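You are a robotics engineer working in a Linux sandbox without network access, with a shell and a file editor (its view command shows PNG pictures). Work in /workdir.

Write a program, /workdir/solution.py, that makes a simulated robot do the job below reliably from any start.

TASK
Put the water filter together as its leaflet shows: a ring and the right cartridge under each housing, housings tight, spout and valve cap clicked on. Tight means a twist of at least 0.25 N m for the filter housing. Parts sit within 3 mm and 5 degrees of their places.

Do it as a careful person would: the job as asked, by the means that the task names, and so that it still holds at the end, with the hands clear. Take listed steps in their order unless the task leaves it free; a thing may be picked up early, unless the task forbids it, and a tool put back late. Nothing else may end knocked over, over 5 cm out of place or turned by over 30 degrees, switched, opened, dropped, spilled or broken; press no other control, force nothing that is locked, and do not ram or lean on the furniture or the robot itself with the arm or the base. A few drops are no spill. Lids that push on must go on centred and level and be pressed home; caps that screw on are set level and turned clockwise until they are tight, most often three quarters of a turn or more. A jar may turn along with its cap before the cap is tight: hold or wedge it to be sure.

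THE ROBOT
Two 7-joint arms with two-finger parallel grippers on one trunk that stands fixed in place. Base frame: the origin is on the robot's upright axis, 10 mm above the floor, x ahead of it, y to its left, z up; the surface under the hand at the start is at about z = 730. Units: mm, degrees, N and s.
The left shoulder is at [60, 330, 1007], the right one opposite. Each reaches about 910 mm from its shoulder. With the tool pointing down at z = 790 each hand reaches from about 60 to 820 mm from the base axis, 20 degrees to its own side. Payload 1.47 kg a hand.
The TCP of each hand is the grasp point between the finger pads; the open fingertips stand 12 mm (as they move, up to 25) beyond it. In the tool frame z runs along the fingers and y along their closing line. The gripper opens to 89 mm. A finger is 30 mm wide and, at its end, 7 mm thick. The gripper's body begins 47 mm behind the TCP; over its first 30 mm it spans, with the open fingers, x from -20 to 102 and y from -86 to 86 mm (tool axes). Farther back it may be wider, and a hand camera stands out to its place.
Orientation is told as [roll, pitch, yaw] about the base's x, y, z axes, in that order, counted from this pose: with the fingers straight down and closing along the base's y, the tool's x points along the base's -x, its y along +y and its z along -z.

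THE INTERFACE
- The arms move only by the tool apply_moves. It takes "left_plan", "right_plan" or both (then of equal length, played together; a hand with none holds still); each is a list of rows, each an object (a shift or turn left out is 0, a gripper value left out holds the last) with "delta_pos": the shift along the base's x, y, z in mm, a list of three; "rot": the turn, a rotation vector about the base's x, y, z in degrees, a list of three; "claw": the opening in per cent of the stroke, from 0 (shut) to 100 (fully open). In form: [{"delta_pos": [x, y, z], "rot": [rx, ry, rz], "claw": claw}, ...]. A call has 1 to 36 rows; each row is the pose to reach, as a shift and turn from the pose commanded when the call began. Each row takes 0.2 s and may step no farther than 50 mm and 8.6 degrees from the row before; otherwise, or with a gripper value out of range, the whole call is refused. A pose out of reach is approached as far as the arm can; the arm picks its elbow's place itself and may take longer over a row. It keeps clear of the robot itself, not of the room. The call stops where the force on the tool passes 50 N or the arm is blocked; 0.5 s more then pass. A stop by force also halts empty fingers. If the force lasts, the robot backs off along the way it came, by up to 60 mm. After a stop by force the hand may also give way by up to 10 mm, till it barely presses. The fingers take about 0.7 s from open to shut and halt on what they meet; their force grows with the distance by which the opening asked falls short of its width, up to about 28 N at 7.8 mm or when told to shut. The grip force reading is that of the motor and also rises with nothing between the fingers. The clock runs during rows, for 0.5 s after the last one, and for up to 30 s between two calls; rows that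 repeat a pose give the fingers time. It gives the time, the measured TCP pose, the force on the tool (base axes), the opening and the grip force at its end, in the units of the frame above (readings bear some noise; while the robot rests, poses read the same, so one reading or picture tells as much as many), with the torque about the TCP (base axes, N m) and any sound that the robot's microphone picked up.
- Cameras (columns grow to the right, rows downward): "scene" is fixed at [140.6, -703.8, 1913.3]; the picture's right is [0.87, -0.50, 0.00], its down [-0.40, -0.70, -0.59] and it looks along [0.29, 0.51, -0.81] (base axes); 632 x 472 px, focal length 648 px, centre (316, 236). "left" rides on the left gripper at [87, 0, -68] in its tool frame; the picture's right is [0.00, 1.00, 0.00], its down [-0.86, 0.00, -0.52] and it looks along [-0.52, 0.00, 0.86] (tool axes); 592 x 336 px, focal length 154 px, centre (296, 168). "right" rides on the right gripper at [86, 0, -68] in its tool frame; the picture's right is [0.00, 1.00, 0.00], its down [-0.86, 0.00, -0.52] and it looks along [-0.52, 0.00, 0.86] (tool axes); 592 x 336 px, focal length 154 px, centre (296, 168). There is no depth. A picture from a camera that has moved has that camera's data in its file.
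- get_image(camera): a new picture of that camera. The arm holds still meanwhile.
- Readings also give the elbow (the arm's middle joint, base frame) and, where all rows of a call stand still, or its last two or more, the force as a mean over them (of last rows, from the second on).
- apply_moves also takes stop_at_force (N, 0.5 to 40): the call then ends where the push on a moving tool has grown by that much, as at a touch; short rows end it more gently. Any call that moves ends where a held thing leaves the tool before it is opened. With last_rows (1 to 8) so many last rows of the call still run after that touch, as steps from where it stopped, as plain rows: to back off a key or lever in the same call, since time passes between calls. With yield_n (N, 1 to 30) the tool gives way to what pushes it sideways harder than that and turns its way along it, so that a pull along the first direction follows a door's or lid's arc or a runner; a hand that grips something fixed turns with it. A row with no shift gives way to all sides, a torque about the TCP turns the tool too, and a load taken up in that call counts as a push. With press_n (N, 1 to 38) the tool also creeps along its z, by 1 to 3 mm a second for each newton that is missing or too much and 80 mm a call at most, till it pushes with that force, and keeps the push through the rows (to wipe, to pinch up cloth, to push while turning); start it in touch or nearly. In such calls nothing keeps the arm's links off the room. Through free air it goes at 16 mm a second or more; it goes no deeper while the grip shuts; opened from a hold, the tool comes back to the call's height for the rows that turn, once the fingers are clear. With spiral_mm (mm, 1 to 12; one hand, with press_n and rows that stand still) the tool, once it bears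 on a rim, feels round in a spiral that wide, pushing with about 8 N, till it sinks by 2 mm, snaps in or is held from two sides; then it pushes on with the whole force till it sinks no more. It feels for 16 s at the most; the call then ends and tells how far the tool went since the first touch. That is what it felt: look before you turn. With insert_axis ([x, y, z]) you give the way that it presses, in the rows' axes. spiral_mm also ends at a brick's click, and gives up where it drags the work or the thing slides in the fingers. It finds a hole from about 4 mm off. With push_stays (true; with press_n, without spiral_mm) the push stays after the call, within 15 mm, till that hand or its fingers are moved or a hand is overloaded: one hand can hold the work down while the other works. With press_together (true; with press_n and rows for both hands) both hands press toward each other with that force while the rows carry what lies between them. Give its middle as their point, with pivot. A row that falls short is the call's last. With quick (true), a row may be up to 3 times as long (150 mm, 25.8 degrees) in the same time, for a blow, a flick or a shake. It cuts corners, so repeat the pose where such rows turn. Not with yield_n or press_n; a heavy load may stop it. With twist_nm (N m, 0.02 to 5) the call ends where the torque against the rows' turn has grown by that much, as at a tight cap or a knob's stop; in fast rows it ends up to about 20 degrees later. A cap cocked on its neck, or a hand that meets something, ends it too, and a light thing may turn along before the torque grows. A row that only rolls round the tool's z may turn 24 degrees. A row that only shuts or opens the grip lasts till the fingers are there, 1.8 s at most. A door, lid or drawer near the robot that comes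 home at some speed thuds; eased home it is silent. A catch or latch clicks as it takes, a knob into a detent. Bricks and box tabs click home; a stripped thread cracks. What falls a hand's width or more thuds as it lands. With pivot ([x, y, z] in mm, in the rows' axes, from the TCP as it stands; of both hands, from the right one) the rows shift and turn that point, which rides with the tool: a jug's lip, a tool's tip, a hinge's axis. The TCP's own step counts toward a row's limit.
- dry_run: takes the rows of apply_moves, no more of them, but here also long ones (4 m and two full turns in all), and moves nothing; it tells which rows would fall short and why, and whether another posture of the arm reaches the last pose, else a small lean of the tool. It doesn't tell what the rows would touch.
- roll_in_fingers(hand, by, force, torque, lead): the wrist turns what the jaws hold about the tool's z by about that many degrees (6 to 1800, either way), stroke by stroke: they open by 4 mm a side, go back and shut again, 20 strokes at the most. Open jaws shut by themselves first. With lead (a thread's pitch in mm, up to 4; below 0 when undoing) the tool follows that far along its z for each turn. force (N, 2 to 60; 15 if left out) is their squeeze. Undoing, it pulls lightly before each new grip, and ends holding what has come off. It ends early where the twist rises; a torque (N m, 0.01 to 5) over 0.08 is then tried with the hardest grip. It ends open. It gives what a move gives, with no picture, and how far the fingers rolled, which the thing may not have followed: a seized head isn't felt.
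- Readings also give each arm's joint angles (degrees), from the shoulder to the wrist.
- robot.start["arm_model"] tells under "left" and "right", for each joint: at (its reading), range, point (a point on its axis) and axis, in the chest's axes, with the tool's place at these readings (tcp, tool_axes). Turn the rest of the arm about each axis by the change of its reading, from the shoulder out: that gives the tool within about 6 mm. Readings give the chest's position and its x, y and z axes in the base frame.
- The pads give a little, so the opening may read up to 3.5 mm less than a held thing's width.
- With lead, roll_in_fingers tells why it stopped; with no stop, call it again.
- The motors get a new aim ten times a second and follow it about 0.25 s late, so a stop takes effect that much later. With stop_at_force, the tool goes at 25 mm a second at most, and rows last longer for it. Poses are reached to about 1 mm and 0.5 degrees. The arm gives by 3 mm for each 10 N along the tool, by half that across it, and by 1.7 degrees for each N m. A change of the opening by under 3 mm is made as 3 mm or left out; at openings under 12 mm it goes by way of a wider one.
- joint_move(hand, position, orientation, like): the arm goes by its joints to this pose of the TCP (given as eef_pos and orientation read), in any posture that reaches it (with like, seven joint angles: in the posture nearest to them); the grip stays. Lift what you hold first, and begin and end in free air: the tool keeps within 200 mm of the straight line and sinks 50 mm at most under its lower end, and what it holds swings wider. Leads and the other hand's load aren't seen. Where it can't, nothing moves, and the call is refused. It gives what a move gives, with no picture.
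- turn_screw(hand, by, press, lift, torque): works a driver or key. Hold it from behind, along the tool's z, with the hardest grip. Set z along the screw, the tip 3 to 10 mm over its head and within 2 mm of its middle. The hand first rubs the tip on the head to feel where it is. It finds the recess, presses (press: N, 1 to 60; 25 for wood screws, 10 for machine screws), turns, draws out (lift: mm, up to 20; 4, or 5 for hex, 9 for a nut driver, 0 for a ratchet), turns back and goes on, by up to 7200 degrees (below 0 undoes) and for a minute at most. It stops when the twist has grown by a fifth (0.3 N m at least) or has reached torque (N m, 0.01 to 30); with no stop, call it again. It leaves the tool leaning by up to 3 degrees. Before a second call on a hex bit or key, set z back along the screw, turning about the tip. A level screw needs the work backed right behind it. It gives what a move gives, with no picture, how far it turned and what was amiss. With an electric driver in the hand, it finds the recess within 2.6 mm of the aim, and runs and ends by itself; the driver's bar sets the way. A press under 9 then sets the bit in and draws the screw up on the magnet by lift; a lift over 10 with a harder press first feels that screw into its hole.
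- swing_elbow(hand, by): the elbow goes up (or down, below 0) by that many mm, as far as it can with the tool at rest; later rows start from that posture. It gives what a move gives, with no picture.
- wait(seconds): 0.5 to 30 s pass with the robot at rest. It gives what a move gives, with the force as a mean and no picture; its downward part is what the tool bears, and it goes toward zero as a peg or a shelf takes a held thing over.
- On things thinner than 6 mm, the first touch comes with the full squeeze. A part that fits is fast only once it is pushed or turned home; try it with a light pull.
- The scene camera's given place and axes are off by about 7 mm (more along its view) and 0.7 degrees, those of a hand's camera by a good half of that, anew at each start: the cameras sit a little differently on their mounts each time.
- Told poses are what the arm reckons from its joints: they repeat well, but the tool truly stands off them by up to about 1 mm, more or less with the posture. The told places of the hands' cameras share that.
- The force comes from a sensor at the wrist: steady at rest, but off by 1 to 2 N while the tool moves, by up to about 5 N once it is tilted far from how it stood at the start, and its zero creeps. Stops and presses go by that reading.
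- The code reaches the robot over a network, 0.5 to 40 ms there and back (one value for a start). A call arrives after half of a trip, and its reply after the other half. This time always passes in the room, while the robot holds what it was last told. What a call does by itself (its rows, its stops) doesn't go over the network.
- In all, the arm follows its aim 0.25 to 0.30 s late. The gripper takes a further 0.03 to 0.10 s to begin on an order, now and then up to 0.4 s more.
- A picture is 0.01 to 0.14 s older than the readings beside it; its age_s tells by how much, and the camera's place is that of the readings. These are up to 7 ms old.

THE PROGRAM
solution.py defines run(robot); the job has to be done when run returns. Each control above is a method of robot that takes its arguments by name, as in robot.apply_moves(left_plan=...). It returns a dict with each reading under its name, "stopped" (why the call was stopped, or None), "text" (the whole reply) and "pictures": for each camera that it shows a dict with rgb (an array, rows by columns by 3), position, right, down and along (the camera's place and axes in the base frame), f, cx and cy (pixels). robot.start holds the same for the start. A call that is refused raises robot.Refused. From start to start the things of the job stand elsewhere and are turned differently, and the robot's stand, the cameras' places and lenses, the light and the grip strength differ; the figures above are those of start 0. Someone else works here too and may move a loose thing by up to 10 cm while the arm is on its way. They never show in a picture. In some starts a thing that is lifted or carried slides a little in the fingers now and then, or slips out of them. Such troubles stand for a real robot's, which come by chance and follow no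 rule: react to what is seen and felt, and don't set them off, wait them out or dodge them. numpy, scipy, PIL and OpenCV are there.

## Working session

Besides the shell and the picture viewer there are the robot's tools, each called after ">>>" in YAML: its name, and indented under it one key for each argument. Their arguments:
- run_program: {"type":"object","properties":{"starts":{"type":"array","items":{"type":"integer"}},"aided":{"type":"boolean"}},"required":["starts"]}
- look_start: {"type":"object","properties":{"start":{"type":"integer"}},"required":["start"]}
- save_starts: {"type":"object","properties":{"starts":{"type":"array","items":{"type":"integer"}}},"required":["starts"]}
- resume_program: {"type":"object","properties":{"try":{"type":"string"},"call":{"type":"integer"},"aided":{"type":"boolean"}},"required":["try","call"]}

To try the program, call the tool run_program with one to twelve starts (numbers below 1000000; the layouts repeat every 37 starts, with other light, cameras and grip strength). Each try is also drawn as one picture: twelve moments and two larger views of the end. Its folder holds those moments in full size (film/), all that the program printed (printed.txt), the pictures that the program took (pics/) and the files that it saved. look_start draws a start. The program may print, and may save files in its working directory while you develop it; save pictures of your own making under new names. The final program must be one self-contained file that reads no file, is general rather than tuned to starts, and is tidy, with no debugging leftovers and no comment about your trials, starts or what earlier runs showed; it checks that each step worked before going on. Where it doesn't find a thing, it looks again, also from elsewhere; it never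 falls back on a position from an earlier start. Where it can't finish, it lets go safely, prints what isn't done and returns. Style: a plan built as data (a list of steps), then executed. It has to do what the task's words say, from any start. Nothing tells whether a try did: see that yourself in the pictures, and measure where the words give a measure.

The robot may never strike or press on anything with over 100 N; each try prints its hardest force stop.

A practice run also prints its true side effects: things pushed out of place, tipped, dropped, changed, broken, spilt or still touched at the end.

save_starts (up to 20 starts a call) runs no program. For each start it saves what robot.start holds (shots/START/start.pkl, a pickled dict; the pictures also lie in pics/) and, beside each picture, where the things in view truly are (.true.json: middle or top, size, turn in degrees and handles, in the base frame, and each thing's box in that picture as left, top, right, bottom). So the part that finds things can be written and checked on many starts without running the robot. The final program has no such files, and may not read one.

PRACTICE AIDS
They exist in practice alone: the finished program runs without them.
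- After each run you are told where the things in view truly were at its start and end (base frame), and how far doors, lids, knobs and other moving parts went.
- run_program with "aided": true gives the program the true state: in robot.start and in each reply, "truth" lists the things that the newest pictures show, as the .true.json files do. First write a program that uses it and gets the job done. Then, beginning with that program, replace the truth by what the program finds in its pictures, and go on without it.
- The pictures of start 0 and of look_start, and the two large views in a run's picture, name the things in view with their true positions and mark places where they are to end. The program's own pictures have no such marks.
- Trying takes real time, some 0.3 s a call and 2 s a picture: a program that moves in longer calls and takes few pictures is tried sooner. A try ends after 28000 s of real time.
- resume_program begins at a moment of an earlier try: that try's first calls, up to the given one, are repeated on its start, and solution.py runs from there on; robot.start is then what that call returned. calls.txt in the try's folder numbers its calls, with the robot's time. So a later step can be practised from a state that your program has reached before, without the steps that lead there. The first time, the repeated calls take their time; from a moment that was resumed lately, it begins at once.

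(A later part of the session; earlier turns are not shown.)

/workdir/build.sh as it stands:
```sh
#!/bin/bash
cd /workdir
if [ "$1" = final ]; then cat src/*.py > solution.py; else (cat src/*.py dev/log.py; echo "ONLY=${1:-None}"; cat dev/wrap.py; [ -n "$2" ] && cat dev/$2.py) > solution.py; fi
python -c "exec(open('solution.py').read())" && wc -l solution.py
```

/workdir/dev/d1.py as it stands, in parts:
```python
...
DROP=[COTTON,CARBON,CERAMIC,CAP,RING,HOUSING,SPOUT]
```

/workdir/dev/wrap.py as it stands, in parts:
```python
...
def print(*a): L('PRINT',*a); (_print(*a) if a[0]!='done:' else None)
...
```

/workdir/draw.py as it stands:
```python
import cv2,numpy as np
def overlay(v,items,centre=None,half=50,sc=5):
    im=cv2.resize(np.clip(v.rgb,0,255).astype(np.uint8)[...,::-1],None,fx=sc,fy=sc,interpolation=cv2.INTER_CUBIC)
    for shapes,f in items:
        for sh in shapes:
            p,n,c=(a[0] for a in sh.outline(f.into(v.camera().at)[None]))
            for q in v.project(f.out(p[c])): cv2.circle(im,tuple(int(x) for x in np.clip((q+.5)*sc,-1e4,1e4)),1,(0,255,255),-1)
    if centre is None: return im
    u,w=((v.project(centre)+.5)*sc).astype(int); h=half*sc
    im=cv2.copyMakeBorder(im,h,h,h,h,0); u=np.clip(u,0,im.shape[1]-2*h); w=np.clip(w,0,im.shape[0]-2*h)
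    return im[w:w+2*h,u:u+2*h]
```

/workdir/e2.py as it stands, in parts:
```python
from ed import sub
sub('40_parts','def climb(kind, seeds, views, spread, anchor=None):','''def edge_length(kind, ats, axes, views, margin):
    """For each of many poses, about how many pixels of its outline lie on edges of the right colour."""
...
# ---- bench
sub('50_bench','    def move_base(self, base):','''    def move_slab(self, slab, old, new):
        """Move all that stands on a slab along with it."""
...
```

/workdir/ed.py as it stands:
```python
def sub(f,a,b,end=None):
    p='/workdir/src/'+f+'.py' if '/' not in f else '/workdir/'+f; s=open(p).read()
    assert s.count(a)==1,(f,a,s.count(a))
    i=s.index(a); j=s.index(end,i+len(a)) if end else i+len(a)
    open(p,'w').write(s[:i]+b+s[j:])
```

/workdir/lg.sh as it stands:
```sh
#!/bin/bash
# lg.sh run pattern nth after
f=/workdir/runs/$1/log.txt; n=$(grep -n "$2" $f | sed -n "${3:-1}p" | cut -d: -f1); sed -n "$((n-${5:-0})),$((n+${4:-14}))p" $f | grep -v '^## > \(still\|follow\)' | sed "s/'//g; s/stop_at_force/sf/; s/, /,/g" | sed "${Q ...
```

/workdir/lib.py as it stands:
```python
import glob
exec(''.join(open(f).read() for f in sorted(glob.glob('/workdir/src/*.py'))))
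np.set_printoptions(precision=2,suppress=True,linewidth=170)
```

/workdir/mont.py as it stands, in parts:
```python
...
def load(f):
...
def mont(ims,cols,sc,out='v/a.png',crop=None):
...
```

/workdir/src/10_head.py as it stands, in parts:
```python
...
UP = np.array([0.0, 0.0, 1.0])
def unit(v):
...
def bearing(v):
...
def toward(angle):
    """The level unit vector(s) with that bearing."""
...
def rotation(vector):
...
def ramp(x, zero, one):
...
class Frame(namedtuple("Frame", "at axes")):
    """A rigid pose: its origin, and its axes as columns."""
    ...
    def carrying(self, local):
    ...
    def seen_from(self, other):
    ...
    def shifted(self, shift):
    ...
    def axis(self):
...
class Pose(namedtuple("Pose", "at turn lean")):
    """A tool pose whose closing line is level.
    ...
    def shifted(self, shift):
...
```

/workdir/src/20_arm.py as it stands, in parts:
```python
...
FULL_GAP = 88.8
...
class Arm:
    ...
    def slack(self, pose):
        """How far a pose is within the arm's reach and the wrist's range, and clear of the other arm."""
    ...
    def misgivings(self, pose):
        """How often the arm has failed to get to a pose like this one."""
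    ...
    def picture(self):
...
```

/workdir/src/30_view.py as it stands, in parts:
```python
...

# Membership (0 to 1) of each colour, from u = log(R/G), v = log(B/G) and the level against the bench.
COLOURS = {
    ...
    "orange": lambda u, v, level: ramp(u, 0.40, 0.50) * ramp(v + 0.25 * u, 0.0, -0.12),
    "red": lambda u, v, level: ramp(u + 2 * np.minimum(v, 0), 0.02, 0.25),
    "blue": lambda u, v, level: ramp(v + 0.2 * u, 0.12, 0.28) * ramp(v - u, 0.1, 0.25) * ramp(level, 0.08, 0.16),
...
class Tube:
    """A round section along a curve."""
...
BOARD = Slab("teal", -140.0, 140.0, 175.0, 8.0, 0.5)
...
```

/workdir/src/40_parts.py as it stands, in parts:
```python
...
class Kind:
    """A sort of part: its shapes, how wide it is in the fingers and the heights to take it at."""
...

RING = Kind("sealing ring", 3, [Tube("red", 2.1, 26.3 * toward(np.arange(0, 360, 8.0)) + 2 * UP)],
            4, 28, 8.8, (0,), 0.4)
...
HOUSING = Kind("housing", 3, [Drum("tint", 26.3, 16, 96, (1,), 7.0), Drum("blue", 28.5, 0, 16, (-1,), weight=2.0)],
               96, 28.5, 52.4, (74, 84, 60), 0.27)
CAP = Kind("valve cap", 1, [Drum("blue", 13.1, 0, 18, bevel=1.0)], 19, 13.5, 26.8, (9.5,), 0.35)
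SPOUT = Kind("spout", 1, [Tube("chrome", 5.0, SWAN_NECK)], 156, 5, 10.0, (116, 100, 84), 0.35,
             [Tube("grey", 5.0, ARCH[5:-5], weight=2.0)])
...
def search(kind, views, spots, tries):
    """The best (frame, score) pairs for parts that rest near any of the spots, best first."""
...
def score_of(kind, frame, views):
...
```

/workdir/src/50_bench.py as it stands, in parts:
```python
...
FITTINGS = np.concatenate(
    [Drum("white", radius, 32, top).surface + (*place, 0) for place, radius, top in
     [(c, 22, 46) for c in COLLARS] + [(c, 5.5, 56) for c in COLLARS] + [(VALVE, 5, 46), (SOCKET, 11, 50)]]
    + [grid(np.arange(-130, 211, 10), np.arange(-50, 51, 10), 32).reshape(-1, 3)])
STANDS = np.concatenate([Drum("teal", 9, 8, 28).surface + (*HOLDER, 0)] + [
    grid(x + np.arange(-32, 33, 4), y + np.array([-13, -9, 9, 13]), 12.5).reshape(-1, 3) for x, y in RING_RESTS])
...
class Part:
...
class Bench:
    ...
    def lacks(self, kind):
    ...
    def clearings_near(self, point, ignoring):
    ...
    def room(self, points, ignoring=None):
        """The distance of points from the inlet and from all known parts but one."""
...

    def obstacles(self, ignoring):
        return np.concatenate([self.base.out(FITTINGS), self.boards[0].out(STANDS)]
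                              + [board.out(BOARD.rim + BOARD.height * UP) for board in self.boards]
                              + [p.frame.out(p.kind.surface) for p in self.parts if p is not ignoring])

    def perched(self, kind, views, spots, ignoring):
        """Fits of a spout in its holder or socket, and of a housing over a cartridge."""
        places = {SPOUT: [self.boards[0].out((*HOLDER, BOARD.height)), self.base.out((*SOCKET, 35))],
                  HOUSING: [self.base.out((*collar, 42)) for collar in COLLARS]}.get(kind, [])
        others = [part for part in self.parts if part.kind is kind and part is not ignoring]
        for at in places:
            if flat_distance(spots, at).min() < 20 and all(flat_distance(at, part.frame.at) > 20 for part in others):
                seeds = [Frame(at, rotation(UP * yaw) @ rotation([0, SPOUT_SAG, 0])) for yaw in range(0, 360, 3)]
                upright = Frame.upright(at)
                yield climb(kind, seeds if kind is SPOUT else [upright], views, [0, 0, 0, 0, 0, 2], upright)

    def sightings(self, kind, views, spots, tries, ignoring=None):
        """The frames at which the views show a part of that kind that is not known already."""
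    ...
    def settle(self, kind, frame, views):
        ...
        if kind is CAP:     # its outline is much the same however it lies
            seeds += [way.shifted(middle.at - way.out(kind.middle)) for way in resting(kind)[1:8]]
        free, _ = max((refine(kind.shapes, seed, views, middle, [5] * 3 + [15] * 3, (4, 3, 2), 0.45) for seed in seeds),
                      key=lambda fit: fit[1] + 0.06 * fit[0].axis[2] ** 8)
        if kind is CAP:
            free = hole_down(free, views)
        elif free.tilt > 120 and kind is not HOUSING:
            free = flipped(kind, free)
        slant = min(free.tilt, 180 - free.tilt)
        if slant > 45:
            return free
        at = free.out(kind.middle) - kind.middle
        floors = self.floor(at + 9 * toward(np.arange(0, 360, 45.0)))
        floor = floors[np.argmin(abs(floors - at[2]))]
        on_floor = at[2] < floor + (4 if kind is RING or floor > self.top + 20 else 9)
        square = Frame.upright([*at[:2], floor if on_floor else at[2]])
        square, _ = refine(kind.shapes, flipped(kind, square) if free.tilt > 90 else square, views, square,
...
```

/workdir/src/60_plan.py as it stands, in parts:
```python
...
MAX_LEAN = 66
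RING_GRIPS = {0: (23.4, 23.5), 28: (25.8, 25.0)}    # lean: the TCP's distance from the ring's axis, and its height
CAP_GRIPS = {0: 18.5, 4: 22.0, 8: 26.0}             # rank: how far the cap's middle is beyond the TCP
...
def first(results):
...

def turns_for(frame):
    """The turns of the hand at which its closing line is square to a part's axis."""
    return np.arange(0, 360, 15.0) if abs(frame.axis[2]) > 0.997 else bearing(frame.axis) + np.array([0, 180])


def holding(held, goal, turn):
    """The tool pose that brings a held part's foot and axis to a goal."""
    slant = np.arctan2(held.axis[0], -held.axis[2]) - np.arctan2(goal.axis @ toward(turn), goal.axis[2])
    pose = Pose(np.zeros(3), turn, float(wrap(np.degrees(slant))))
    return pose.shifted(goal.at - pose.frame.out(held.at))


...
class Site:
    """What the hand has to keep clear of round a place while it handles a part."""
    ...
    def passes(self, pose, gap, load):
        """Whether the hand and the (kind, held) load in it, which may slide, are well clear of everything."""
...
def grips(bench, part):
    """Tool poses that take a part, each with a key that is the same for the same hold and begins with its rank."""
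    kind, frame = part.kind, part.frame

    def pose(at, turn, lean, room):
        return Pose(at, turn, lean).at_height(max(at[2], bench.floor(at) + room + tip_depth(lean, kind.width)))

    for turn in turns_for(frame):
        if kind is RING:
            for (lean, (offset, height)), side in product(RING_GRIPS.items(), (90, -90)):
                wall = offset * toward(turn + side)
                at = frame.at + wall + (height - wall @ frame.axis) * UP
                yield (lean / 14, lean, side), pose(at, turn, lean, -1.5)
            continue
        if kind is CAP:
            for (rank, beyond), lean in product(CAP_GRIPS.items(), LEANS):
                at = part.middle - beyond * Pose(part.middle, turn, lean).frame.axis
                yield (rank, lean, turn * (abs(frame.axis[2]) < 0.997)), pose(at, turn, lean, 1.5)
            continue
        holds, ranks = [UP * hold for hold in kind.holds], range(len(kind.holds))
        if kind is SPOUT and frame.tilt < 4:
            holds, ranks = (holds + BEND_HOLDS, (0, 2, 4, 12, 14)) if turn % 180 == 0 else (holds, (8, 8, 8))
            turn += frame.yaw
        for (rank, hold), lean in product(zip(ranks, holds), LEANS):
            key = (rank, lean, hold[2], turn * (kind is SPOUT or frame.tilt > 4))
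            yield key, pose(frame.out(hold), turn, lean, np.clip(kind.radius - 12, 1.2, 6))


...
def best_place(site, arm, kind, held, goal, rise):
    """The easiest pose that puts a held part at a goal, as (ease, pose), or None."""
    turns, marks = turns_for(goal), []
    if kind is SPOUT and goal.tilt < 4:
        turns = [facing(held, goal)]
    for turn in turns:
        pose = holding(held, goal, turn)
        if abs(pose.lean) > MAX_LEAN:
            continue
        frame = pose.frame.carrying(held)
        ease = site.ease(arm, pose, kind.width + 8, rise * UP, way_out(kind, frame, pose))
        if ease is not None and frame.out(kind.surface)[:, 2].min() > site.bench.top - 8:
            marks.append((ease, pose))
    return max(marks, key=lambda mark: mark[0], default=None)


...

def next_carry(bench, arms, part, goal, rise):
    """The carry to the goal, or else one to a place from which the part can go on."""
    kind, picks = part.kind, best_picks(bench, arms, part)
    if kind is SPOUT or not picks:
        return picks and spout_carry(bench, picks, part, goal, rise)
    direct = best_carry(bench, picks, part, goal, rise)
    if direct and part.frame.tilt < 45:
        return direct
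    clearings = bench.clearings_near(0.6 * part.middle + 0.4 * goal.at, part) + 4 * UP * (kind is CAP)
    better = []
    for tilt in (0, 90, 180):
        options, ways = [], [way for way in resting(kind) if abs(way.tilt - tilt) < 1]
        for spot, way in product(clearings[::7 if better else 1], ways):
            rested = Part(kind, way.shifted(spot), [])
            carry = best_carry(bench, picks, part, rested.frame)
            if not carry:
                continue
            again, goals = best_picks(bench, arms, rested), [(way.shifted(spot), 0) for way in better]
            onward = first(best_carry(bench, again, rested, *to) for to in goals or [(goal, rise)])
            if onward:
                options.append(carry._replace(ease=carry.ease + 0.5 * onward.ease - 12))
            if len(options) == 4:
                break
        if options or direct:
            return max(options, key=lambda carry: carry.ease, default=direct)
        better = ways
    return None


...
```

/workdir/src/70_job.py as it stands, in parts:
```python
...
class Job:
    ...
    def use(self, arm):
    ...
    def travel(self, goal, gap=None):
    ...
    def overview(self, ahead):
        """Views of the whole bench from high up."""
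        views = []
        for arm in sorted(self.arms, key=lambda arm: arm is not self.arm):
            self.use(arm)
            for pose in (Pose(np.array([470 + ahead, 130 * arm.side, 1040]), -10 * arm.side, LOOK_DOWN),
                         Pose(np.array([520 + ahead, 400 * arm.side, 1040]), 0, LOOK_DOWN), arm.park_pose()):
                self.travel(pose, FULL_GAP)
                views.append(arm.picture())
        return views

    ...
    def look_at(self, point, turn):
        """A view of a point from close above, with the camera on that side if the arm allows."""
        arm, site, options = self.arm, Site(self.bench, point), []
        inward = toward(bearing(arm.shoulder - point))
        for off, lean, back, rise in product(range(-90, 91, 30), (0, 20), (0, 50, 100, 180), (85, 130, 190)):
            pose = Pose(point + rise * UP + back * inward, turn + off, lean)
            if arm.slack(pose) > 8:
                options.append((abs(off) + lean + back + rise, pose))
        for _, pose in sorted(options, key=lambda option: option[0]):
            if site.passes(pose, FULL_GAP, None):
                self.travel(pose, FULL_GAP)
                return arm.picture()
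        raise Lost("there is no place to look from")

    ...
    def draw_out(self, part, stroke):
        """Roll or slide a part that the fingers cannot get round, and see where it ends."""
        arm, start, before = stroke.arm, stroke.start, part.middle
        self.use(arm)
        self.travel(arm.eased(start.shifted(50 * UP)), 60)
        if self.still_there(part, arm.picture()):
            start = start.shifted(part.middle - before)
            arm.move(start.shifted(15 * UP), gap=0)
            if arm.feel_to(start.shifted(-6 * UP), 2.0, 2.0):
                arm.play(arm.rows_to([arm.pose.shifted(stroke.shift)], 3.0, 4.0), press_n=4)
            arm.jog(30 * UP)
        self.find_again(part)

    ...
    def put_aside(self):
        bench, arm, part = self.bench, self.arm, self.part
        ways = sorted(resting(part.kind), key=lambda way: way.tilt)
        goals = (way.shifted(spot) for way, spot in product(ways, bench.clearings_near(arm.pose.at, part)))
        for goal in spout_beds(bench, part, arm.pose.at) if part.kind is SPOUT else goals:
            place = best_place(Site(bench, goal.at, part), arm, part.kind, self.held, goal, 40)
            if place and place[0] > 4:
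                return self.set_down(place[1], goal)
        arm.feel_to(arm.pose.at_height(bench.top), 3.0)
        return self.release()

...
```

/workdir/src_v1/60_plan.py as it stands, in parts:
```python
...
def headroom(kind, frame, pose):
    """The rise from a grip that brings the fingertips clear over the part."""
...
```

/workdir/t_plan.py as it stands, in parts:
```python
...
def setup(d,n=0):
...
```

```bash
cd /workdir && export OMP_NUM_THREADS=1 && cat > e1.py <<'E'
from ed import sub
sub('50_bench','''    def obstacles(self, ignoring):''','''    def obstacles(self, ignoring):
        """Points on all known things but one part; the hand comes from above, so the spout's arch is filled in."""
        return np.concatenate([self.base.out(FITTINGS), self.boards[0].out(STANDS)]
                              + [board.out(BOARD.rim + BOARD.height * UP) for board in self.boards]
                              + [p.frame.out(p.kind.surface) - under * UP for p in self.parts if p is not ignoring
                                 for under in range(0, 101 if p.kind is SPOUT else 1, 33)])

''','''    def perched(self''')
sub('30_view','''# Membership (0 to 1)''','''
def ridges(image):
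    """1 along the narrow, bright lines of an image."""
    height = cv2.morphologyEx(image, cv2.MORPH_TOPHAT, np.ones((13, 13)))
    return ramp(height - 0.4 * cv2.dilate(height, np.ones((7, 7))), 0.03, 0.09)


# Membership (0 to 1)''')
sub('30_view','''ramp(u + 2 * np.minimum(v, 0), 0.02, 0.25),''','''np.maximum(ramp(u + 2 * np.minimum(v, 0), 0.02, 0.25),
                                          ridges(np.maximum(u + v, -0.09)) * ramp(u, 0.1, 0.2)),''')
sub('60_plan','''def turns_for(frame):''','''def turns_for(kind, frame):
    """The turns of the hand at which its closing line is square to a part's axis; a ring is taken at any."""
    if kind is RING or abs(frame.axis[2]) > 0.997:
        return np.arange(0, 360, 15.0)
    return bearing(frame.axis) + np.array([0, 180])


''','''def holding(''')
sub('60_plan','for turn in turns_for(frame):','for turn in turns_for(kind, frame):')
sub('60_plan','''                wall = offset * toward(turn + side)
''','''                outward = toward(turn + side)
                spoke = unit(outward - frame.axis * (frame.axis @ outward))
                at = part.middle + (RING_WALL + (offset - RING_WALL) * (spoke @ outward)) * spoke + height * UP
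                yield (lean / 14, lean, side, round(15 * spoke[2])), pose(at, turn, lean, -1.5)
''','''            continue
        if kind is CAP:''')
sub('60_plan','{0: (23.4, 23.5), 28: (25.8, 25.0)}','{0: (23.4, 21.5), 28: (25.8, 23.0)}')
sub('40_parts','''RING = Kind("sealing ring", 3, [Tube("red", 2.1, 26.3 * ''','''RING_WALL = 26.3
RING = Kind("sealing ring", 3, [Tube("red", 2.1, RING_WALL * ''')
sub('60_plan','turns, marks = turns_for(goal), []','turns, marks = turns_for(kind, goal), []')
sub('60_plan','''        if abs(pose.lean) > MAX_LEAN:
            continue
        frame = pose.frame.carrying(held)
''','''        frame = pose.frame.carrying(held)
        if abs(pose.lean) > MAX_LEAN or (rise and frame.seen_from(goal).tilt > 8):
            continue
''')
sub('60_plan','''    """The easiest pose that puts a held part at a goal, as (ease, pose), or None."""''','''    """The easiest (ease, pose) that puts a held part at a goal, or None; a seat is entered squarely from a rise."""''')
sub('60_plan','''    clearings = bench.clearings_near(0.6 * part.middle + 0.4 * goal.at, part) + 4 * UP * (kind is CAP)
''','''    clearings = bench.clearings_near(0.6 * part.middle + 0.4 * goal.at, part) + headroom(part) * UP
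''')
sub('60_plan','''def next_carry(''','''def headroom(part):
    """How far over the bench to aim with a part that is set down, for the fingertips or a ring's edge come first."""
    return {CAP: 4, RING: 6 + RING_WALL * np.sin(np.radians(part.frame.tilt))}.get(part.kind, 0)


def next_carry(''')
sub('70_job','''        goals = (way.shifted(spot) for way, spot in product(ways, bench.clearings_near(arm.pose.at, part)))
''','''        spots = bench.clearings_near(arm.pose.at, part) + headroom(part) * UP
        goals = (way.shifted(spot) for way, spot in product(ways, spots))
''')
sub('70_job','self.held, goal, 40)','self.held, goal, 0)')
sub('70_job','''        """A view of a point from close above, with the camera on that side if the arm allows."""''','''        """A view of a point from close above, with the camera on that side if the arm allows."""
        site, options = Site(self.bench, point), []
        for arm, off, lean, back, rise in product(self.arms, range(-90, 91, 30), (0, 20), (0, 50, 100, 180),
                                                  (85, 130, 190)):
            pose = Pose(point + rise * UP + back * toward(bearing(arm.shoulder - point)), turn + off, lean)
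            options.append((abs(off) + lean + back + rise + 150 * arm.parked, arm, pose))
        for _, arm, pose in sorted(options, key=lambda option: option[0]):
            if arm.slack(pose) > 8 and not arm.misgivings(pose) and site.passes(pose, FULL_GAP, None):
                self.use(arm)
''','''                self.travel(pose, FULL_GAP)
                return arm.picture()''')
sub('70_job','''3.0, 4.0), press_n=4)''','''3.0, 4.0), press_n=4, stop_at_force=8)''')
sub('50_bench','''        slant = min(free.tilt''','''        slant = min(free.tilt''')
E
python e1.py; cat > t_ring.py <<'E'
import sys; args=sys.argv[1:]; sys.argv=sys.argv[:1]
from t_plan import *
from multiprocessing import Pool
def one(d):
  out=[]
  for n,f in enumerate(sorted(glob.glob(f'runs/{d}/bench*.pkl'),key=lambda f:int(f.split('bench')[1][:-4]))[:5]):
    N=int(f.split('bench')[1][:-4]); j,b,start,M,mk=setup(d,n); ms=[m for m in M if m['tag']=='overview' and m['n']<=N][-6:]
    T={tuple(t['centre']):t['tilt'] for m in ms for t in m['truth'] if 'ring' in t['name'] and t['name']=='sealing ring'}
    b.parts=[p for p in b.parts if p.seated or p.kind not in(RING,CAP,SPOUT)]; V=[mk(m) for m in ms]; o=[]
    for _,fr in zip(range(b.lacks(RING)),b.sightings(RING,V,b.spots,9)):
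        b.parts.append(Part(RING,fr,V)); c=min(T,key=lambda c:np.linalg.norm(fr.at-c)); o.append('%s t%.0f/%d %.2f'%((fr.out(RING.middle)-c).round().astype(int).tolist(),fr.tilt,T[c],score_of(RING,fr,V)))
    x=search(RING,V,b.spots[b.room(b.spots+10*UP)>2]+6*UP,9); x=[s for f,s in x if np.median(b.room(f.out(RING.core)))>3]
    out.append(f'{d[4:]} lacks {b.lacks(RING)} false {max(x,default=0):.2f} '+' | '.join(o))
  return '\n'.join(out)
print('\n'.join(Pool(2).map(one,sorted(x.split('/')[1] for a in args for x in glob.glob(f'runs/{a}*')))))
E
python t_ring.py 019
```

```text
start0 lacks 0 false 0.26 [1, -1, 1] t0/0 0.94 | [1, -1, 1] t0/0 0.93 | [1, -1, 1] t0/0 0.93
start0 lacks 0 false 0.26 [1, -1, 1] t0/0 0.94 | [1, 0, 1] t0/0 0.94 | [1, -1, 1] t0/0 0.93
start0 lacks 0 false 0.26 [0, -1, 1] t0/0 0.94 | [1, -1, 1] t0/0 0.94 | [1, 0, 0] t0/0 0.70
start0 lacks 0 false 0.25 [1, -1, 0] t18/16 0.87 | [1, 0, 0] t0/0 0.71
start0 lacks 0 false 0.15 [2, 0, 0] t0/0 0.64
start21 lacks 0 false 0.25 [-1, 1, 1] t0/0 0.88 | [1, -1, -1] t0/0 0.85 | [-1, 0, 0] t0/0 0.82
start21 lacks 0 false 0.21 [0, -1, -1] t0/0 0.80 | [-2, 0, 0] t0/0 0.83 | [0, 1, 0] t0/0 0.68
start21 lacks 0 false 0.23 [1, 0, 0] t0/0 0.87 | [-1, -1, 0] t0/0 0.84 | [0, 0, 0] t0/0 0.70
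start21 lacks 0 false 0.22 [-1, -1, 0] t0/0 0.83 | [0, -1, 0] t0/0 0.82 | [0, 0, 0] t0/0 0.68
start21 lacks 0 false 0.24 [1, 0, 0] t0/0 0.88 | [1, -1, 0] t0/0 0.88 | [1, 0, 0] t0/0 0.70
start28 lacks 0 false 0.26 [1, -1, 0] t0/0 0.98 | [0, -1, 0] t0/0 0.96 | [0, -1, 0] t0/0 0.94
start28 lacks 0 false 0.25 [0, -1, 0] t0/0 0.97 | [0, -1, 0] t0/0 0.94 | [0, 0, -1] t0/0 0.93
start28 lacks 0 false 0.24 [0, 0, -1] t0/0 0.96 | [1, -1, -1] t0/0 0.97 | [1, -1, -1] t0/0 0.93
start28 lacks 0 false 0.15 [1, 0, -1] t0/0 0.95 | [0, -1, 0] t0/0 0.96
start28 lacks 0 false 0.13 [1, 0, -1] t0/0 0.95
start30 lacks 0 false 0.28 [2, -1, -1] t0/0 0.95 | [1, -1, 0] t0/0 0.95 | [1, 0, 0] t0/0 0.95
start30 lacks 0 false 0.17 [2, -1, -1] t0/0 0.95 | [1, 0, 0] t0/0 0.93 | [1, 0, -1] t0/0 0.80
start30 lacks 1 false 0.20 [1, 0, -1] t0/0 0.82
start30 lacks 1 false 0.22 [1, 0, -1] t0/0 0.76
start30 lacks 1 false 0.21 [1, -1, -1] t0/0 0.81
start5 lacks 0 false 0.25 [0, 0, 0] t0/0 0.95 | [0, 0, 0] t0/0 0.95 | [0, 0, 0] t0/0 0.95
start5 lacks 0 false 0.25 [0, 1, 0] t10/10 0.97 | [0, 0, 0] t0/0 0.95 | [0, 0, 0] t0/0 0.92
start5 lacks 0 false 0.25 [0, 0, 0] t11/10 0.95 | [0, 0, 1] t0/0 0.95 | [-1, 0, 0] t0/0 0.95
start5 lacks 0 false 0.18 [0, 0, 0] t10/10 0.97 | [0, 0, 0] t17/17 0.87
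start5 lacks 0 false 0.16 [0, 0, 0] t11/10 0.97 | [0, 0, 0] t17/17 0.87
start9 lacks 0 false 0.24 [1, -1, 1] t0/0 0.91 | [1, -2, 0] t0/0 0.90 | [0, 0, 2] t0/0 0.89
start9 lacks 0 false 0.24 [0, -2, 1] t0/0 0.90 | [0, -2, 1] t0/0 0.89 | [1, 0, 0] t0/0 0.66
start9 lacks 0 false 0.00 [1, 0, 0] t0/0 0.71 | [1, -1, 0] t0/0 0.65
start9 lacks 0 false 0.00 [0, 0, 0] t0/0 0.72 | [1, 0, 0] t0/0 0.68
start9 lacks 0 false 0.00 [1, 0, 0] t0/0 0.68
```

```bash
cd /workdir && export OMP_NUM_THREADS=1 && cat > e1.py <<'E'
from ed import sub
sub('40_parts','''    """The ways a part can rest on a flat top with its middle over the origin."""''','''    """The ways a part can rest on a flat top with its middle over the origin; a ring may lean on something."""
    standing = {SPOUT: [], HOUSING: [0, 180], CAP: [0, 180]}.get(kind, [0])
    frames = [Frame(UP * kind.height * flip / 180, rotation([flip, 0, 0])) for flip in standing]
    rolls, step, height = {RING: ([50], 45, 20), SPOUT: ([90, -90], 10, kind.radius)}.get(kind, ([90], 30, kind.radius))
    for roll, yaw in product(rolls, range(0, 360, step)):
        axes = rotation(UP * yaw) @ rotation([roll, 0, 0])
        frames.append(Frame(UP * height - axes @ kind.middle, axes))
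''','''    return frames


def search''')
E
python e1.py; time python t_ring.py 019_start30; ./build.sh "[0,1,2,9,10]" d1
```

```text
start30 lacks 0 false 0.29 [2, -1, -1] t0/0 0.95 | [1, -1, 0] t0/0 0.95 | [0, 0, 0] t0/0 0.95
start30 lacks 0 false 0.28 [2, -1, -1] t0/0 0.95 | [1, 0, 0] t0/0 0.93 | [1, 0, -1] t0/0 0.80
start30 lacks 0 false 0.24 [1, 0, -1] t0/0 0.82 | [1, 0, -1] t62/62 0.65
start30 lacks 0 false 0.22 [1, 0, -1] t0/0 0.76 | [1, 0, -1] t61/62 0.65
start30 lacks 0 false 0.27 [1, -1, -1] t0/0 0.81 | [1, 0, -1] t63/62 0.69
2040 solution.py
real	0m11.485s
user	0m11.370s
sys	0m0.102s
```

>>> run_program:
  starts: [0,5,21,9,28,30]
  aided: true

```text
start 0: the program ran to its end; ended at 624 s after 340 calls; force stops 0; side effects: none; picture: runs/020_start0/film.png
truly, at the start (base frame, mm): filter base middle [576.0, -68.0, 758.0], turned 127.0 degrees; cotton cartridge middle [577.0, 177.0, 784.0], turned -26.0 degrees; carbon cartridge middle [675.0, 202.0, 784.0], turned -84.0 degrees; ceramic cartridge middle [406.0, 158.0, 776.0], turned 123.0 degrees; sealing ring middle [559.0, -335.0, 748.0], turned -86.0 degrees; sealing ring middle [649.0, -329.0, 748.0], turned -86.0 degrees; sealing ring middle [739.0, -323.0, 748.0], turned -86.0 degrees; filter housing middle [422.0, 258.0, 762.0], turned -174.0 degrees; filter housing middle [596.0, 273.0, 766.0], turned 91.0 degrees; filter housing middle [681.0, 279.0, 766.0], turned -157.0 degrees; swan-neck spout middle [707.0, -411.0, 816.0], turned -176.0 degrees; valve cap middle [474.0, -385.0, 740.0], turned -154.0 degrees; seal board middle [652.0, -369.0, 744.0], turned -86.0 degrees; cartridge board middle [581.0, 238.0, 734.0], turned -84.0 degrees
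truly, at the end (base frame, mm): filter base middle [576.0, -68.0, 758.0], turned 127.0 degrees; cotton cartridge middle [577.0, 177.0, 784.0], turned -26.0 degrees; carbon cartridge middle [675.0, 202.0, 784.0], turned -84.0 degrees; ceramic cartridge middle [406.0, 158.0, 776.0], turned 123.0 degrees; sealing ring middle [629.0, -199.0, 771.0], turned -62.0 degrees; sealing ring middle [597.0, -94.0, 764.0], turned 79.0 degrees; sealing ring middle [648.0, -164.0, 764.0], turned -69.0 degrees; filter housing middle [422.0, 258.0, 762.0], turned -174.0 degrees; filter housing middle [596.0, 273.0, 766.0], turned 91.0 degrees; filter housing middle [681.0, 279.0, 766.0], turned -157.0 degrees; swan-neck spout middle [708.0, -413.0, 816.0], turned -175.0 degrees; valve cap middle [474.0, -385.0, 740.0], turned -154.0 degrees; peg middle [639.0, 558.0, 771.0], turned -85.0 degrees; thumb nut middle [654.0, 505.0, 746.0], turned -85.0 degrees; seal board middle [652.0, -372.0, 744.0], turned -85.0 degrees; cartridge board middle [581.0, 238.0, 734.0], turned -84.0 degrees
ring on collar 1: the sealing ring has moved
ring on collar 1: the sealing ring lies another way than it seemed
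ring on collar 2: the sealing ring has moved
ring on collar 3: the fingers met something over the sealing ring
ring on collar 3: the fingers met something over the sealing ring
ring on collar 3: the fingers met something over the sealing ring
ring on collar 3: the fingers met something over the sealing ring
ring on collar 3: the fingers met something over the sealing ring
ring on collar 3: the fingers met something over the sealing ring
ring on collar 3: the fingers met something over the sealing ring
ring on collar 3: the fingers met something over the sealing ring
ring on collar 3: the fingers met something over the sealing ring
ring on collar 3: the fingers met something over the sealing ring
ring on collar 3: the fingers met something over the sealing ring
ring on collar 3: the fingers met something over the sealing ring
ring on collar 3: the fingers met something over the sealing ring
not done: ring on collar 3; valve cap clicked on; spout clicked on

start 5: the program ran to its end; ended at 756 s after 359 calls; force stops 0; side effects: none; picture: runs/020_start5/film.png
truly, at the start (base frame, mm): filter base middle [542.0, -66.0, 761.0], turned 51.0 degrees; cotton cartridge middle [553.0, 209.0, 787.0], turned -86.0 degrees; carbon cartridge middle [618.0, 209.0, 787.0], turned -1.0 degrees; ceramic cartridge middle [439.0, 199.0, 787.0], turned 92.0 degrees; sealing ring middle [498.0, -308.0, 751.0], turned -86.0 degrees; sealing ring middle [588.0, -302.0, 751.0], turned -86.0 degrees; sealing ring middle [678.0, -296.0, 751.0], turned -86.0 degrees; filter housing middle [457.0, 288.0, 789.0], turned -86.0 degrees; filter housing middle [547.0, 294.0, 789.0], turned -86.0 degrees; filter housing middle [637.0, 300.0, 789.0], turned -86.0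 degrees; swan-neck spout middle [646.0, -383.0, 819.0], turned -176.0 degrees; valve cap middle [457.0, -396.0, 750.0], turned 138.0 degrees; cartridge board middle [550.0, 254.0, 737.0], turned -86.0 degrees; seal board middle [590.0, -342.0, 747.0], turned -86.0 degrees
truly, at the end (base frame, mm): filter base middle [542.0, -66.0, 761.0], turned 51.0 degrees; cotton cartridge middle [553.0, 209.0, 787.0], turned -86.0 degrees; carbon cartridge middle [618.0, 209.0, 787.0], turned -1.0 degrees; ceramic cartridge middle [439.0, 199.0, 787.0], turned 92.0 degrees; sealing ring middle [521.0, -92.0, 767.0], turned -12.0 degrees; sealing ring middle [467.0, -158.0, 767.0], turned 23.0 degrees; sealing ring middle [575.0, -27.0, 767.0], turned -98.0 degrees; filter housing middle [457.0, 288.0, 789.0], turned -86.0 degrees; filter housing middle [547.0, 294.0, 789.0], turned -86.0 degrees; filter housing middle [637.0, 300.0, 789.0], turned -86.0 degrees; swan-neck spout middle [647.0, -395.0, 818.0], turned -161.0 degrees; valve cap middle [648.0, 21.0, 778.0], turned 41.0 degrees; seal board middle [591.0, -342.0, 747.0], turned -86.0 degrees; peg middle [637.0, 568.0, 774.0], turned -86.0 degrees; cartridge board middle [550.0, 254.0, 737.0], turned -86.0 degrees; thumb nut middle [651.0, 514.0, 748.0], turned -86.0 degrees
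valve cap clicked on: the valve cap lies another way than it seemed
spout clicked on: the spout has moved
spout clicked on: the spout has moved
spout clicked on: the spout has moved
spout clicked on: the spout has moved
spout clicked on: the spout has moved
spout clicked on: the spout has moved
spout clicked on: the spout has moved
spout clicked on: the spout has moved
spout clicked on: the spout has moved
spout clicked on: the spout has moved
spout clicked on: the spout has moved
spout clicked on: the spout has moved
spout clicked on: the spout has moved
spout clicked on: the spout has moved
not done: spout clicked on

start 21: the program ran to its end; ended at 645 s after 317 calls; force stops 0; side effects: none; picture: runs/020_start21/film.png
truly, at the start (base frame, mm): filter base middle [481.0, -139.0, 760.0], turned 51.0 degrees; cotton cartridge middle [553.0, 98.0, 786.0], turned -101.0 degrees; carbon cartridge middle [641.0, 81.0, 786.0], turned -101.0 degrees; ceramic cartridge middle [460.0, 92.0, 786.0], turned -33.0 degrees; sealing ring middle [370.0, -381.0, 750.0], turned -101.0 degrees; sealing ring middle [458.0, -398.0, 750.0], turned -101.0 degrees; sealing ring middle [547.0, -415.0, 750.0], turned -101.0 degrees; filter housing middle [480.0, 199.0, 788.0], turned -101.0 degrees; filter housing middle [569.0, 182.0, 788.0], turned -101.0 degrees; filter housing middle [657.0, 165.0, 788.0], turned -101.0 degrees; swan-neck spout middle [494.0, -491.0, 818.0], turned 169.0 degrees; valve cap middle [311.0, -446.0, 750.0], turned 114.0 degrees; cartridge board middle [561.0, 142.0, 736.0], turned -101.0 degrees; seal board middle [451.0, -437.0, 746.0], turned -101.0 degrees; filter leaflet middle [824.0, -224.0, 865.0], turned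 -98.0 degrees; thumb nut middle [722.0, 372.0, 748.0], turned -101.0 degrees
truly, at the end (base frame, mm): filter base middle [481.0, -139.0, 760.0], turned 51.0 degrees; cotton cartridge middle [553.0, 98.0, 786.0], turned -101.0 degrees; carbon cartridge middle [641.0, 81.0, 786.0], turned -101.0 degrees; ceramic cartridge middle [460.0, 92.0, 786.0], turned -33.0 degrees; sealing ring middle [459.0, -165.0, 766.0], turned -67.0 degrees; sealing ring middle [513.0, -100.0, 766.0], turned -9.0 degrees; sealing ring middle [405.0, -230.0, 766.0], turned -15.0 degrees; filter housing middle [480.0, 199.0, 788.0], turned -101.0 degrees; filter housing middle [569.0, 182.0, 788.0], turned -101.0 degrees; filter housing middle [657.0, 165.0, 788.0], turned -101.0 degrees; swan-neck spout middle [494.0, -491.0, 818.0], turned 169.0 degrees; valve cap middle [368.0, -285.0, 746.0], turned -88.0 degrees; seal board middle [451.0, -437.0, 746.0], turned -101.0 degrees; peg middle [723.0, 427.0, 773.0], turned -101.0 degrees
ring on collar 2: the sealing ring has slipped out
ring on collar 3: the sealing ring has moved
valve cap clicked on: the valve cap lies another way than it seemed
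valve cap clicked on: no valve cap can be taken
valve cap clicked on: no valve cap can be taken
valve cap clicked on: the valve cap lies another way than it seemed
valve cap clicked on: no valve cap can be taken
valve cap clicked on: the valve cap is not where it was
valve cap clicked on: the valve cap lies another way than it seemed
valve cap clicked on: no valve cap can be taken
not done: valve cap clicked on; spout clicked on

start 9: the program ran to its end; ended at 341 s after 184 calls; force stops 0; side effects: none; picture: runs/020_start9/film.png
truly, at the start (base frame, mm): filter base middle [580.0, -193.0, 771.0], turned -5.0 degrees; cotton cartridge middle [604.0, 124.0, 797.0], turned 75.0 degrees; carbon cartridge middle [689.0, 100.0, 797.0], turned -92.0 degrees; ceramic cartridge middle [509.0, 108.0, 797.0], turned -92.0 degrees; sealing ring middle [489.0, -397.0, 761.0], turned -92.0 degrees; sealing ring middle [579.0, -400.0, 761.0], turned -92.0 degrees; sealing ring middle [669.0, -404.0, 761.0], turned -92.0 degrees; filter housing middle [447.0, 179.0, 776.0], turned -179.0 degrees; filter housing middle [603.0, 189.0, 799.0], turned -92.0 degrees; filter housing middle [693.0, 185.0, 799.0], turned -92.0 degrees; swan-neck spout middle [628.0, -488.0, 829.0], turned 178.0 degrees; valve cap middle [455.0, -597.0, 753.0], turned 13.0 degrees; cartridge board middle [601.0, 149.0, 747.0], turned -92.0 degrees; seal board middle [577.0, -440.0, 757.0], turned -92.0 degrees
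truly, at the end (base frame, mm): filter base middle [580.0, -193.0, 771.0], turned -5.0 degrees; cotton cartridge middle [604.0, 124.0, 797.0], turned 75.0 degrees; carbon cartridge middle [689.0, 100.0, 797.0], turned -92.0 degrees; ceramic cartridge middle [509.0, 108.0, 797.0], turned -92.0 degrees; sealing ring middle [489.0, -397.0, 761.0], turned -92.0 degrees; sealing ring middle [548.0, -204.0, 787.0], turned -63.0 degrees; sealing ring middle [462.0, -183.0, 777.0], turned -58.0 degrees; filter housing middle [447.0, 179.0, 776.0], turned -179.0 degrees; filter housing middle [603.0, 189.0, 799.0], turned -92.0 degrees; filter housing middle [693.0, 185.0, 799.0], turned -92.0 degrees; swan-neck spout middle [628.0, -487.0, 829.0], turned 178.0 degrees; valve cap middle [455.0, -597.0, 753.0], turned 13.0 degrees; seal board middle [577.0, -440.0, 757.0], turned -92.0 degrees; peg middle [719.0, 455.0, 784.0], turned -92.0 degrees
ring on collar 2: neither hand reaches the sealing ring
ring on collar 2: neither hand reaches the sealing ring
ring on collar 2: neither hand reaches the sealing ring
ring on collar 2: neither hand reaches the sealing ring
ring on collar 2: neither hand reaches the sealing ring
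ring on collar 2: neither hand reaches the sealing ring
ring on collar 2: neither hand reaches the sealing ring
ring on collar 2: neither hand reaches the sealing ring
ring on collar 2: neither hand reaches the sealing ring
ring on collar 2: neither hand reaches the sealing ring
ring on collar 2: neither hand reaches the sealing ring
ring on collar 2: neither hand reaches the sealing ring
ring on collar 2: neither hand reaches the sealing ring
not done: ring on collar 2; ring on collar 3; valve cap clicked on; spout clicked on

start 28: the program ran to its end; ended at 779 s after 412 calls; force stops 0; side effects: none; picture: runs/020_start28/film.png
truly, at the start (base frame, mm): filter base middle [553.0, 19.0, 765.0], turned 127.0 degrees; cotton cartridge middle [495.0, 241.0, 791.0], turned 148.0 degrees; carbon cartridge middle [608.0, 260.0, 791.0], turned -90.0 degrees; ceramic cartridge middle [360.0, 227.0, 783.0], turned -167.0 degrees; sealing ring middle [437.0, -253.0, 755.0], turned -89.0 degrees; sealing ring middle [527.0, -251.0, 755.0], turned -89.0 degrees; sealing ring middle [617.0, -249.0, 755.0], turned -89.0 degrees; filter housing middle [428.0, 344.0, 793.0], turned -90.0 degrees; filter housing middle [520.0, 322.0, 773.0], turned 147.0 degrees; filter housing middle [608.0, 345.0, 793.0], turned -90.0 degrees; swan-neck spout middle [582.0, -335.0, 823.0], turned -179.0 degrees; valve cap middle [401.0, -315.0, 755.0], turned -144.0 degrees; cartridge board middle [518.0, 305.0, 741.0], turned -90.0 degrees; seal board middle [528.0, -291.0, 751.0], turned -89.0 degrees; thumb nut middle [627.0, 557.0, 753.0], turned -89.0 degrees
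truly, at the end (base frame, mm): filter base middle [553.0, 19.0, 765.0], turned 127.0 degrees; cotton cartridge middle [495.0, 241.0, 791.0], turned 148.0 degrees; carbon cartridge middle [608.0, 260.0, 791.0], turned -90.0 degrees; ceramic cartridge middle [360.0, 227.0, 783.0], turned -167.0 degrees; sealing ring middle [523.0, 60.0, 771.0], turned -72.0 degrees; sealing ring middle [625.0, -76.0, 771.0], turned -64.0 degrees; sealing ring middle [574.0, -8.0, 771.0], turned -75.0 degrees; filter housing middle [428.0, 344.0, 793.0], turned -90.0 degrees; filter housing middle [520.0, 322.0, 773.0], turned 147.0 degrees; filter housing middle [608.0, 345.0, 793.0], turned -90.0 degrees; swan-neck spout middle [429.0, 139.0, 847.0], turned 127.0 degrees; valve cap middle [492.0, 142.0, 782.0], turned -167.0 degrees; cartridge board middle [518.0, 305.0, 741.0], turned -90.0 degrees; seal board middle [530.0, -288.0, 751.0], turned -90.0 degrees; peg middle [616.0, 611.0, 778.0], turned -89.0 degrees; thumb nut middle [627.0, 557.0, 753.0], turned -89.0 degrees
spout clicked on: the spout is not where it was

start 30: the program ran to its end; ended at 871 s after 483 calls; force stops 0; side effects: none; picture: runs/020_start30/film.png
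truly, at the start (base frame, mm): filter base middle [530.0, -57.0, 759.0], turned -33.0 degrees; cotton cartridge middle [572.0, 244.0, 785.0], turned -90.0 degrees; carbon cartridge middle [643.0, 251.0, 785.0], turned 140.0 degrees; ceramic cartridge middle [477.0, 224.0, 785.0], turned 146.0 degrees; sealing ring middle [513.0, -300.0, 749.0], turned -93.0 degrees; sealing ring middle [603.0, -304.0, 749.0], turned -93.0 degrees; sealing ring middle [692.0, -309.0, 749.0], turned -93.0 degrees; filter housing middle [457.0, 327.0, 767.0], turned 106.0 degrees; filter housing middle [571.0, 329.0, 787.0], turned -90.0 degrees; filter housing middle [661.0, 330.0, 787.0], turned -90.0 degrees; swan-neck spout middle [651.0, -392.0, 817.0], turned 177.0 degrees; valve cap middle [421.0, -393.0, 741.0], turned -44.0 degrees; cartridge board middle [571.0, 289.0, 735.0], turned -90.0 degrees; seal board middle [600.0, -344.0, 745.0], turned -93.0 degrees
truly, at the end (base frame, mm): filter base middle [534.0, -52.0, 759.0], turned -31.0 degrees; cotton cartridge middle [572.0, 244.0, 785.0], turned -90.0 degrees; carbon cartridge middle [643.0, 251.0, 785.0], turned 140.0 degrees; ceramic cartridge middle [477.0, 224.0, 785.0], turned 146.0 degrees; sealing ring middle [431.0, 9.0, 765.0], turned 17.0 degrees; sealing ring middle [505.0, -35.0, 765.0], turned 160.0 degrees; sealing ring middle [578.0, -79.0, 765.0], turned 5.0 degrees; filter housing middle [457.0, 327.0, 767.0], turned 106.0 degrees; filter housing middle [571.0, 329.0, 787.0], turned -90.0 degrees; filter housing middle [661.0, 330.0, 787.0], turned -90.0 degrees; swan-neck spout middle [693.0, -117.0, 842.0], turned -31.0 degrees; valve cap middle [636.0, -143.0, 776.0], turned -121.0 degrees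; seal board middle [602.0, -345.0, 745.0], turned -93.0 degrees; cartridge board middle [571.0, 289.0, 735.0], turned -90.0 degrees; peg middle [666.0, 594.0, 772.0], turned -88.0 degrees; thumb nut middle [677.0, 540.0, 747.0], turned -88.0 degrees
spout clicked on: the fingers met something over the spout
spout clicked on: the fingers met something over the spout
spout clicked on: the fingers met something over the spout
spout clicked on: the fingers met something over the spout
spout clicked on: the fingers met something over the spout
```

```bash
cd /workdir && export OMP_NUM_THREADS=1 && cat > ev.sh <<'E'
#!/bin/bash
grep -E "^## (> pick|DROP|> draw_out|PRINT|< find_again|< still|> push_ring|> put_aside|< touch)" runs/$1/log.txt | sed "s/np.float64//g; s/array//g; s/cartridge//; s/## //; s/sealing //; s/valve //g; s/'//g; s/  */ /g; s/still_there/still/; s/find_again/find/; s/PRINT .*: /!! /; s/\([0-9][0-9][0-9]\)\.[0-9]\?/\1/g" | cut -c1-${W:-130}
E
chmod +x ev.sh; cat > t_tr.py <<'E'
import pickle,sys
st,M=pickle.load(open(f'runs/{sys.argv[1]}/meta.pkl','rb')); last=None
for m in M:
    T=[(t['centre'],t['yaw'],t['tilt']) for t in m['truth'] if sys.argv[2] in t['name']]
    if T and T!=last: print(m['n'],m['tag'],T); last=T
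E
python t_tr.py 020_start5 spout; ./ev.sh 020_start5 | tail -9; echo; ./ev.sh 020_start21 | grep -A40 -m1 "pick cap" | head -34;  echo; ./ev.sh 020_start0 | tail -5;
```

```text
8 overview [([646.0, -383.0, 819.0], -176.0, 1)]
97 overview [([646.0, -382.0, 819.0], -176.0, 1)]
216 sight_load [([645.0, -386.0, 818.0], -174.0, 3)]
223 find_again [([647.0, -395.0, 818.0], -161.0, 2)]
> pick spout [ 681 -381 818] ease 13.3 right lean 0/1 roll -150/16 goal [606 53.3 767]
< still (False, 0.51, ERR [ 1.7 -1.3 -0. ] tilt 1.0/2)
< find (([ 681, -381 , 818]), 0.54, ERR [ 1.7 -1.3 -0. ] tilt 1.0/2)
!! the spout has moved
> pick spout [ 681 -381 818] ease 13.3 right lean 0/1 roll -150/16 goal [606 53.3 767]
< still (False, 0.48, ERR [ 1.7 -1.3 -0. ] tilt 1.0/2)
< find (([ 681, -381 , 818]), 0.55, ERR [ 1.7 -1.4 -0. ] tilt 1.0/2)
!! the spout has moved
!! spout clicked on

> pick cap [ 309 -445 749] ease 13.6 right lean -15/-15 roll -39/2 goal [586 -51.3 768]
< still (True, 0.98, ERR [-0.6 0.7 -0.9] tilt 0.0/0)
DROP cap 7
> pick cap [ 366 -283 741] ease 9.8 right lean 0/0 roll 36/2 goal [585 -51.4 768]
< still (True, 0.64, ERR [ 0.6 0.2 -0.7] tilt 84.1/85)
!! the cap lies another way than it seemed
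!! no cap can be taken
!! no cap can be taken
> pick cap [ 368 -282 745] ease 9.1 right lean 0/17 roll 45/86 goal [586 -51.5 768]
< still (True, 0.66, ERR [ 0.6 0.4 -0.3] tilt 82.6/85)
!! the cap lies another way than it seemed
!! no cap can be taken
!! the cap is not where it was
> pick cap [ 367 -283 741] ease 9.8 right lean 0/0 roll 36/47 goal [586 -51.3 768]
< still (True, 0.67, ERR [ 0.8 0.3 -0.4] tilt 84.5/85)
!! the cap lies another way than it seemed
!! no cap can be taken
!! cap clicked on; spout clicked on

> pick ring [ 629 -199 771] ease 9.3 right lean 0/-27 roll 15/19 goal [546 -28.1 780]
< still (True, 0.99, ERR [ 0.4 -0.7 -0.2] tilt 26.7/26)
< find (([ 629, -199, 770]), 0.99, ERR [ 0.4 -0.6 -0.1] tilt 26.8/26)
!! the fingers met something over the ring
!! ring on collar 3; cap clicked on; spout clicked on
```

```bash
cd /workdir && export OMP_NUM_THREADS=1 && W=190 ./lg.sh 020_start5 '^216 pic' 1 10 10; W=190 ./lg.sh 020_start0 'met something' 2 0 16 | head -9; cat > t_x.py <<'E'
import sys; sys.argv=sys.argv[:1]
from t_plan import *
import draw,mont
ims=[]
for s in (0,21,9):
  j,b,start,M,mk=setup(f'020_start{s}',-1)
  m=[m for m in M if m['tag'] in('pick','centre')][-1]; ims.append(m['pic']['rgb'][:300,146:446,::-1])
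mont.mont(ims,3,1.5)
E
python t_x.py
```

```text
209 t427 r 2  -> [484.5,-354.6,805.1] [0.0,-42.1,107.6] F[0.0,-0.6,-0.3] Tz-0.01 g40.8/0.1 
210 t429 r 8 {sf: 4.0} -> [485.6,-353.3,774.1] [-0.1,-41.9,107.3] F[0.0,-0.8,-0.4] Tz-0.01 g40.8/0.1 
211 t430 r 1  -> [485.6,-353.3,774.1] [-0.1,-41.9,107.3] F[0.0,-0.7,-0.2] Tz-0.02 g26.4/27.8 
212 t432 r 7 {sf: 7.0} -> [485.9,-353.7,802.0] [-0.1,-41.9,107.3] F[-0.2,-0.3,-0.7] Tz-0.02 g26.4/28.5 
## < pick (([-6.9, 0. ,32. ]),([ 45.8, -0. ,-34.5]))
## > set_down 
213 t440 r 35  -> [685.7,-111.0,895.9] [-0.3,58.0,-75.6] F[0.0,-0.5,-0.5] Tz0.0 g26.4/27.9 
214 t442 r 5  -> [688.4,-110.9,807.1] [1.3,57.6,-73.8] F[0.0,-0.6,-0.4] Tz-0.01 g26.4/27.7 [the right forearm leant on something,up to 16 N]
215 t442 r 2  -> [687.3,-110.8,803.7] [1.1,57.3,-74.1] F[-0.3,-0.9,-0.3] Tz-0.06 g26.4/27.5 [the right forearm leant on something,up to 23 N]
## > sight_load None
216 pic right #56
## < sight_load (([-6.9, 0. ,32. ]),([ 45.8, -0. ,-34.5]),,ERR [ 0.6 -0.   0.1] tilt 4.4/8)
217 t444 r 2  -> [680.9,-112.0,780.2] [-1.8,53.6,-76.3] F[0.0,-0.2,-0.5] Tz0.0 g26.4/28.0 [the right forearm leant on something,up to 22 N]
218 t445 r 3  -> [685.7,-110.5,792.3] [-0.2,52.7,-75.2] F[-0.3,-0.6,-0.3] Tz-0.03 g26.4/28.6 
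219 t448 r 19 {sf: 3.0} -> [685.6,-109.9,760.3] [-0.1,52.8,-75.2] F[0.6,-0.9,0.2] Tz0.02 g26.4/28.0 ["STOP 15 (right hand): force
220 t449 r 1  -> [685.6,-109.9,760.2] [-0.2,52.8,-75.2] F[0.1,-0.8,-0.1] Tz0.0 g35.2/0.1 
221 t451 r 5  -> [685.5,-109.8,802.2] [0.5,53.0,-74.6] F[-0.4,-0.5,-0.3] Tz-0.05 g35.2/0.1 
## > find_again 
222 t454 r 14  -> [680.2,-89.4,872.2] [0.0,-0.1,-108.9] F[0.0,-0.4,0.0] Tz-0.01 g88.8/0.0 
223 pic right #57
224 t458 r 18  -> [679.9,-89.5,872.6] [0.0,0.0,151.3] F[-0.3,-0.4,-0.5] Tz-0.01 g88.8/0.2 
## > pick sealing ring [ 629.5 -199.6  771.1] ease 9.3 right lean 0/-26 roll 15/19 goal [546.9 -28.1 780.3]
195 t396 r 15  -> [617.1,-179.7,829.8] [0.2,0.1,-150.0] F[-0.2,-0.3,0.2] Tz-0.01 g45.1/0.1 
196 pic right #57
## < still_there (True,0.98,ERR [ 0.4 -0.6 -0. ] tilt 26.9/26)
197 t398 r 2  -> [618.0,-179.3,816.2] [0.2,0.1,-150.0] F[-0.4,-0.3,0.3] Tz-0.02 g19.2/0.1 
198 t401 r 17 {sf: 3.0} -> [617.2,-179.9,800.7] [-0.2,-0.2,-150.0] F[-0.5,-0.3,0.6] Tz0.0 g19.2/0.0 ["STOP 13 (right hand): force
199 t402 r 2  -> [617.3,-179.9,800.7] [-0.3,-0.2,-150.0] F[-0.5,-0.4,0.3] Tz0.0 g19.2/0.1 
200 t402 r 1  -> [617.3,-179.9,800.7] [-0.3,-0.2,-150.0] F[-0.5,-0.3,0.4] Tz0.0 g19.2/0.1 
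201 t403 r 2  -> [616.9,-179.9,830.3] [0.2,0.0,-150.1] F[-0.5,-0.3,0.4] Tz-0.01 g19.2/0.0 
```

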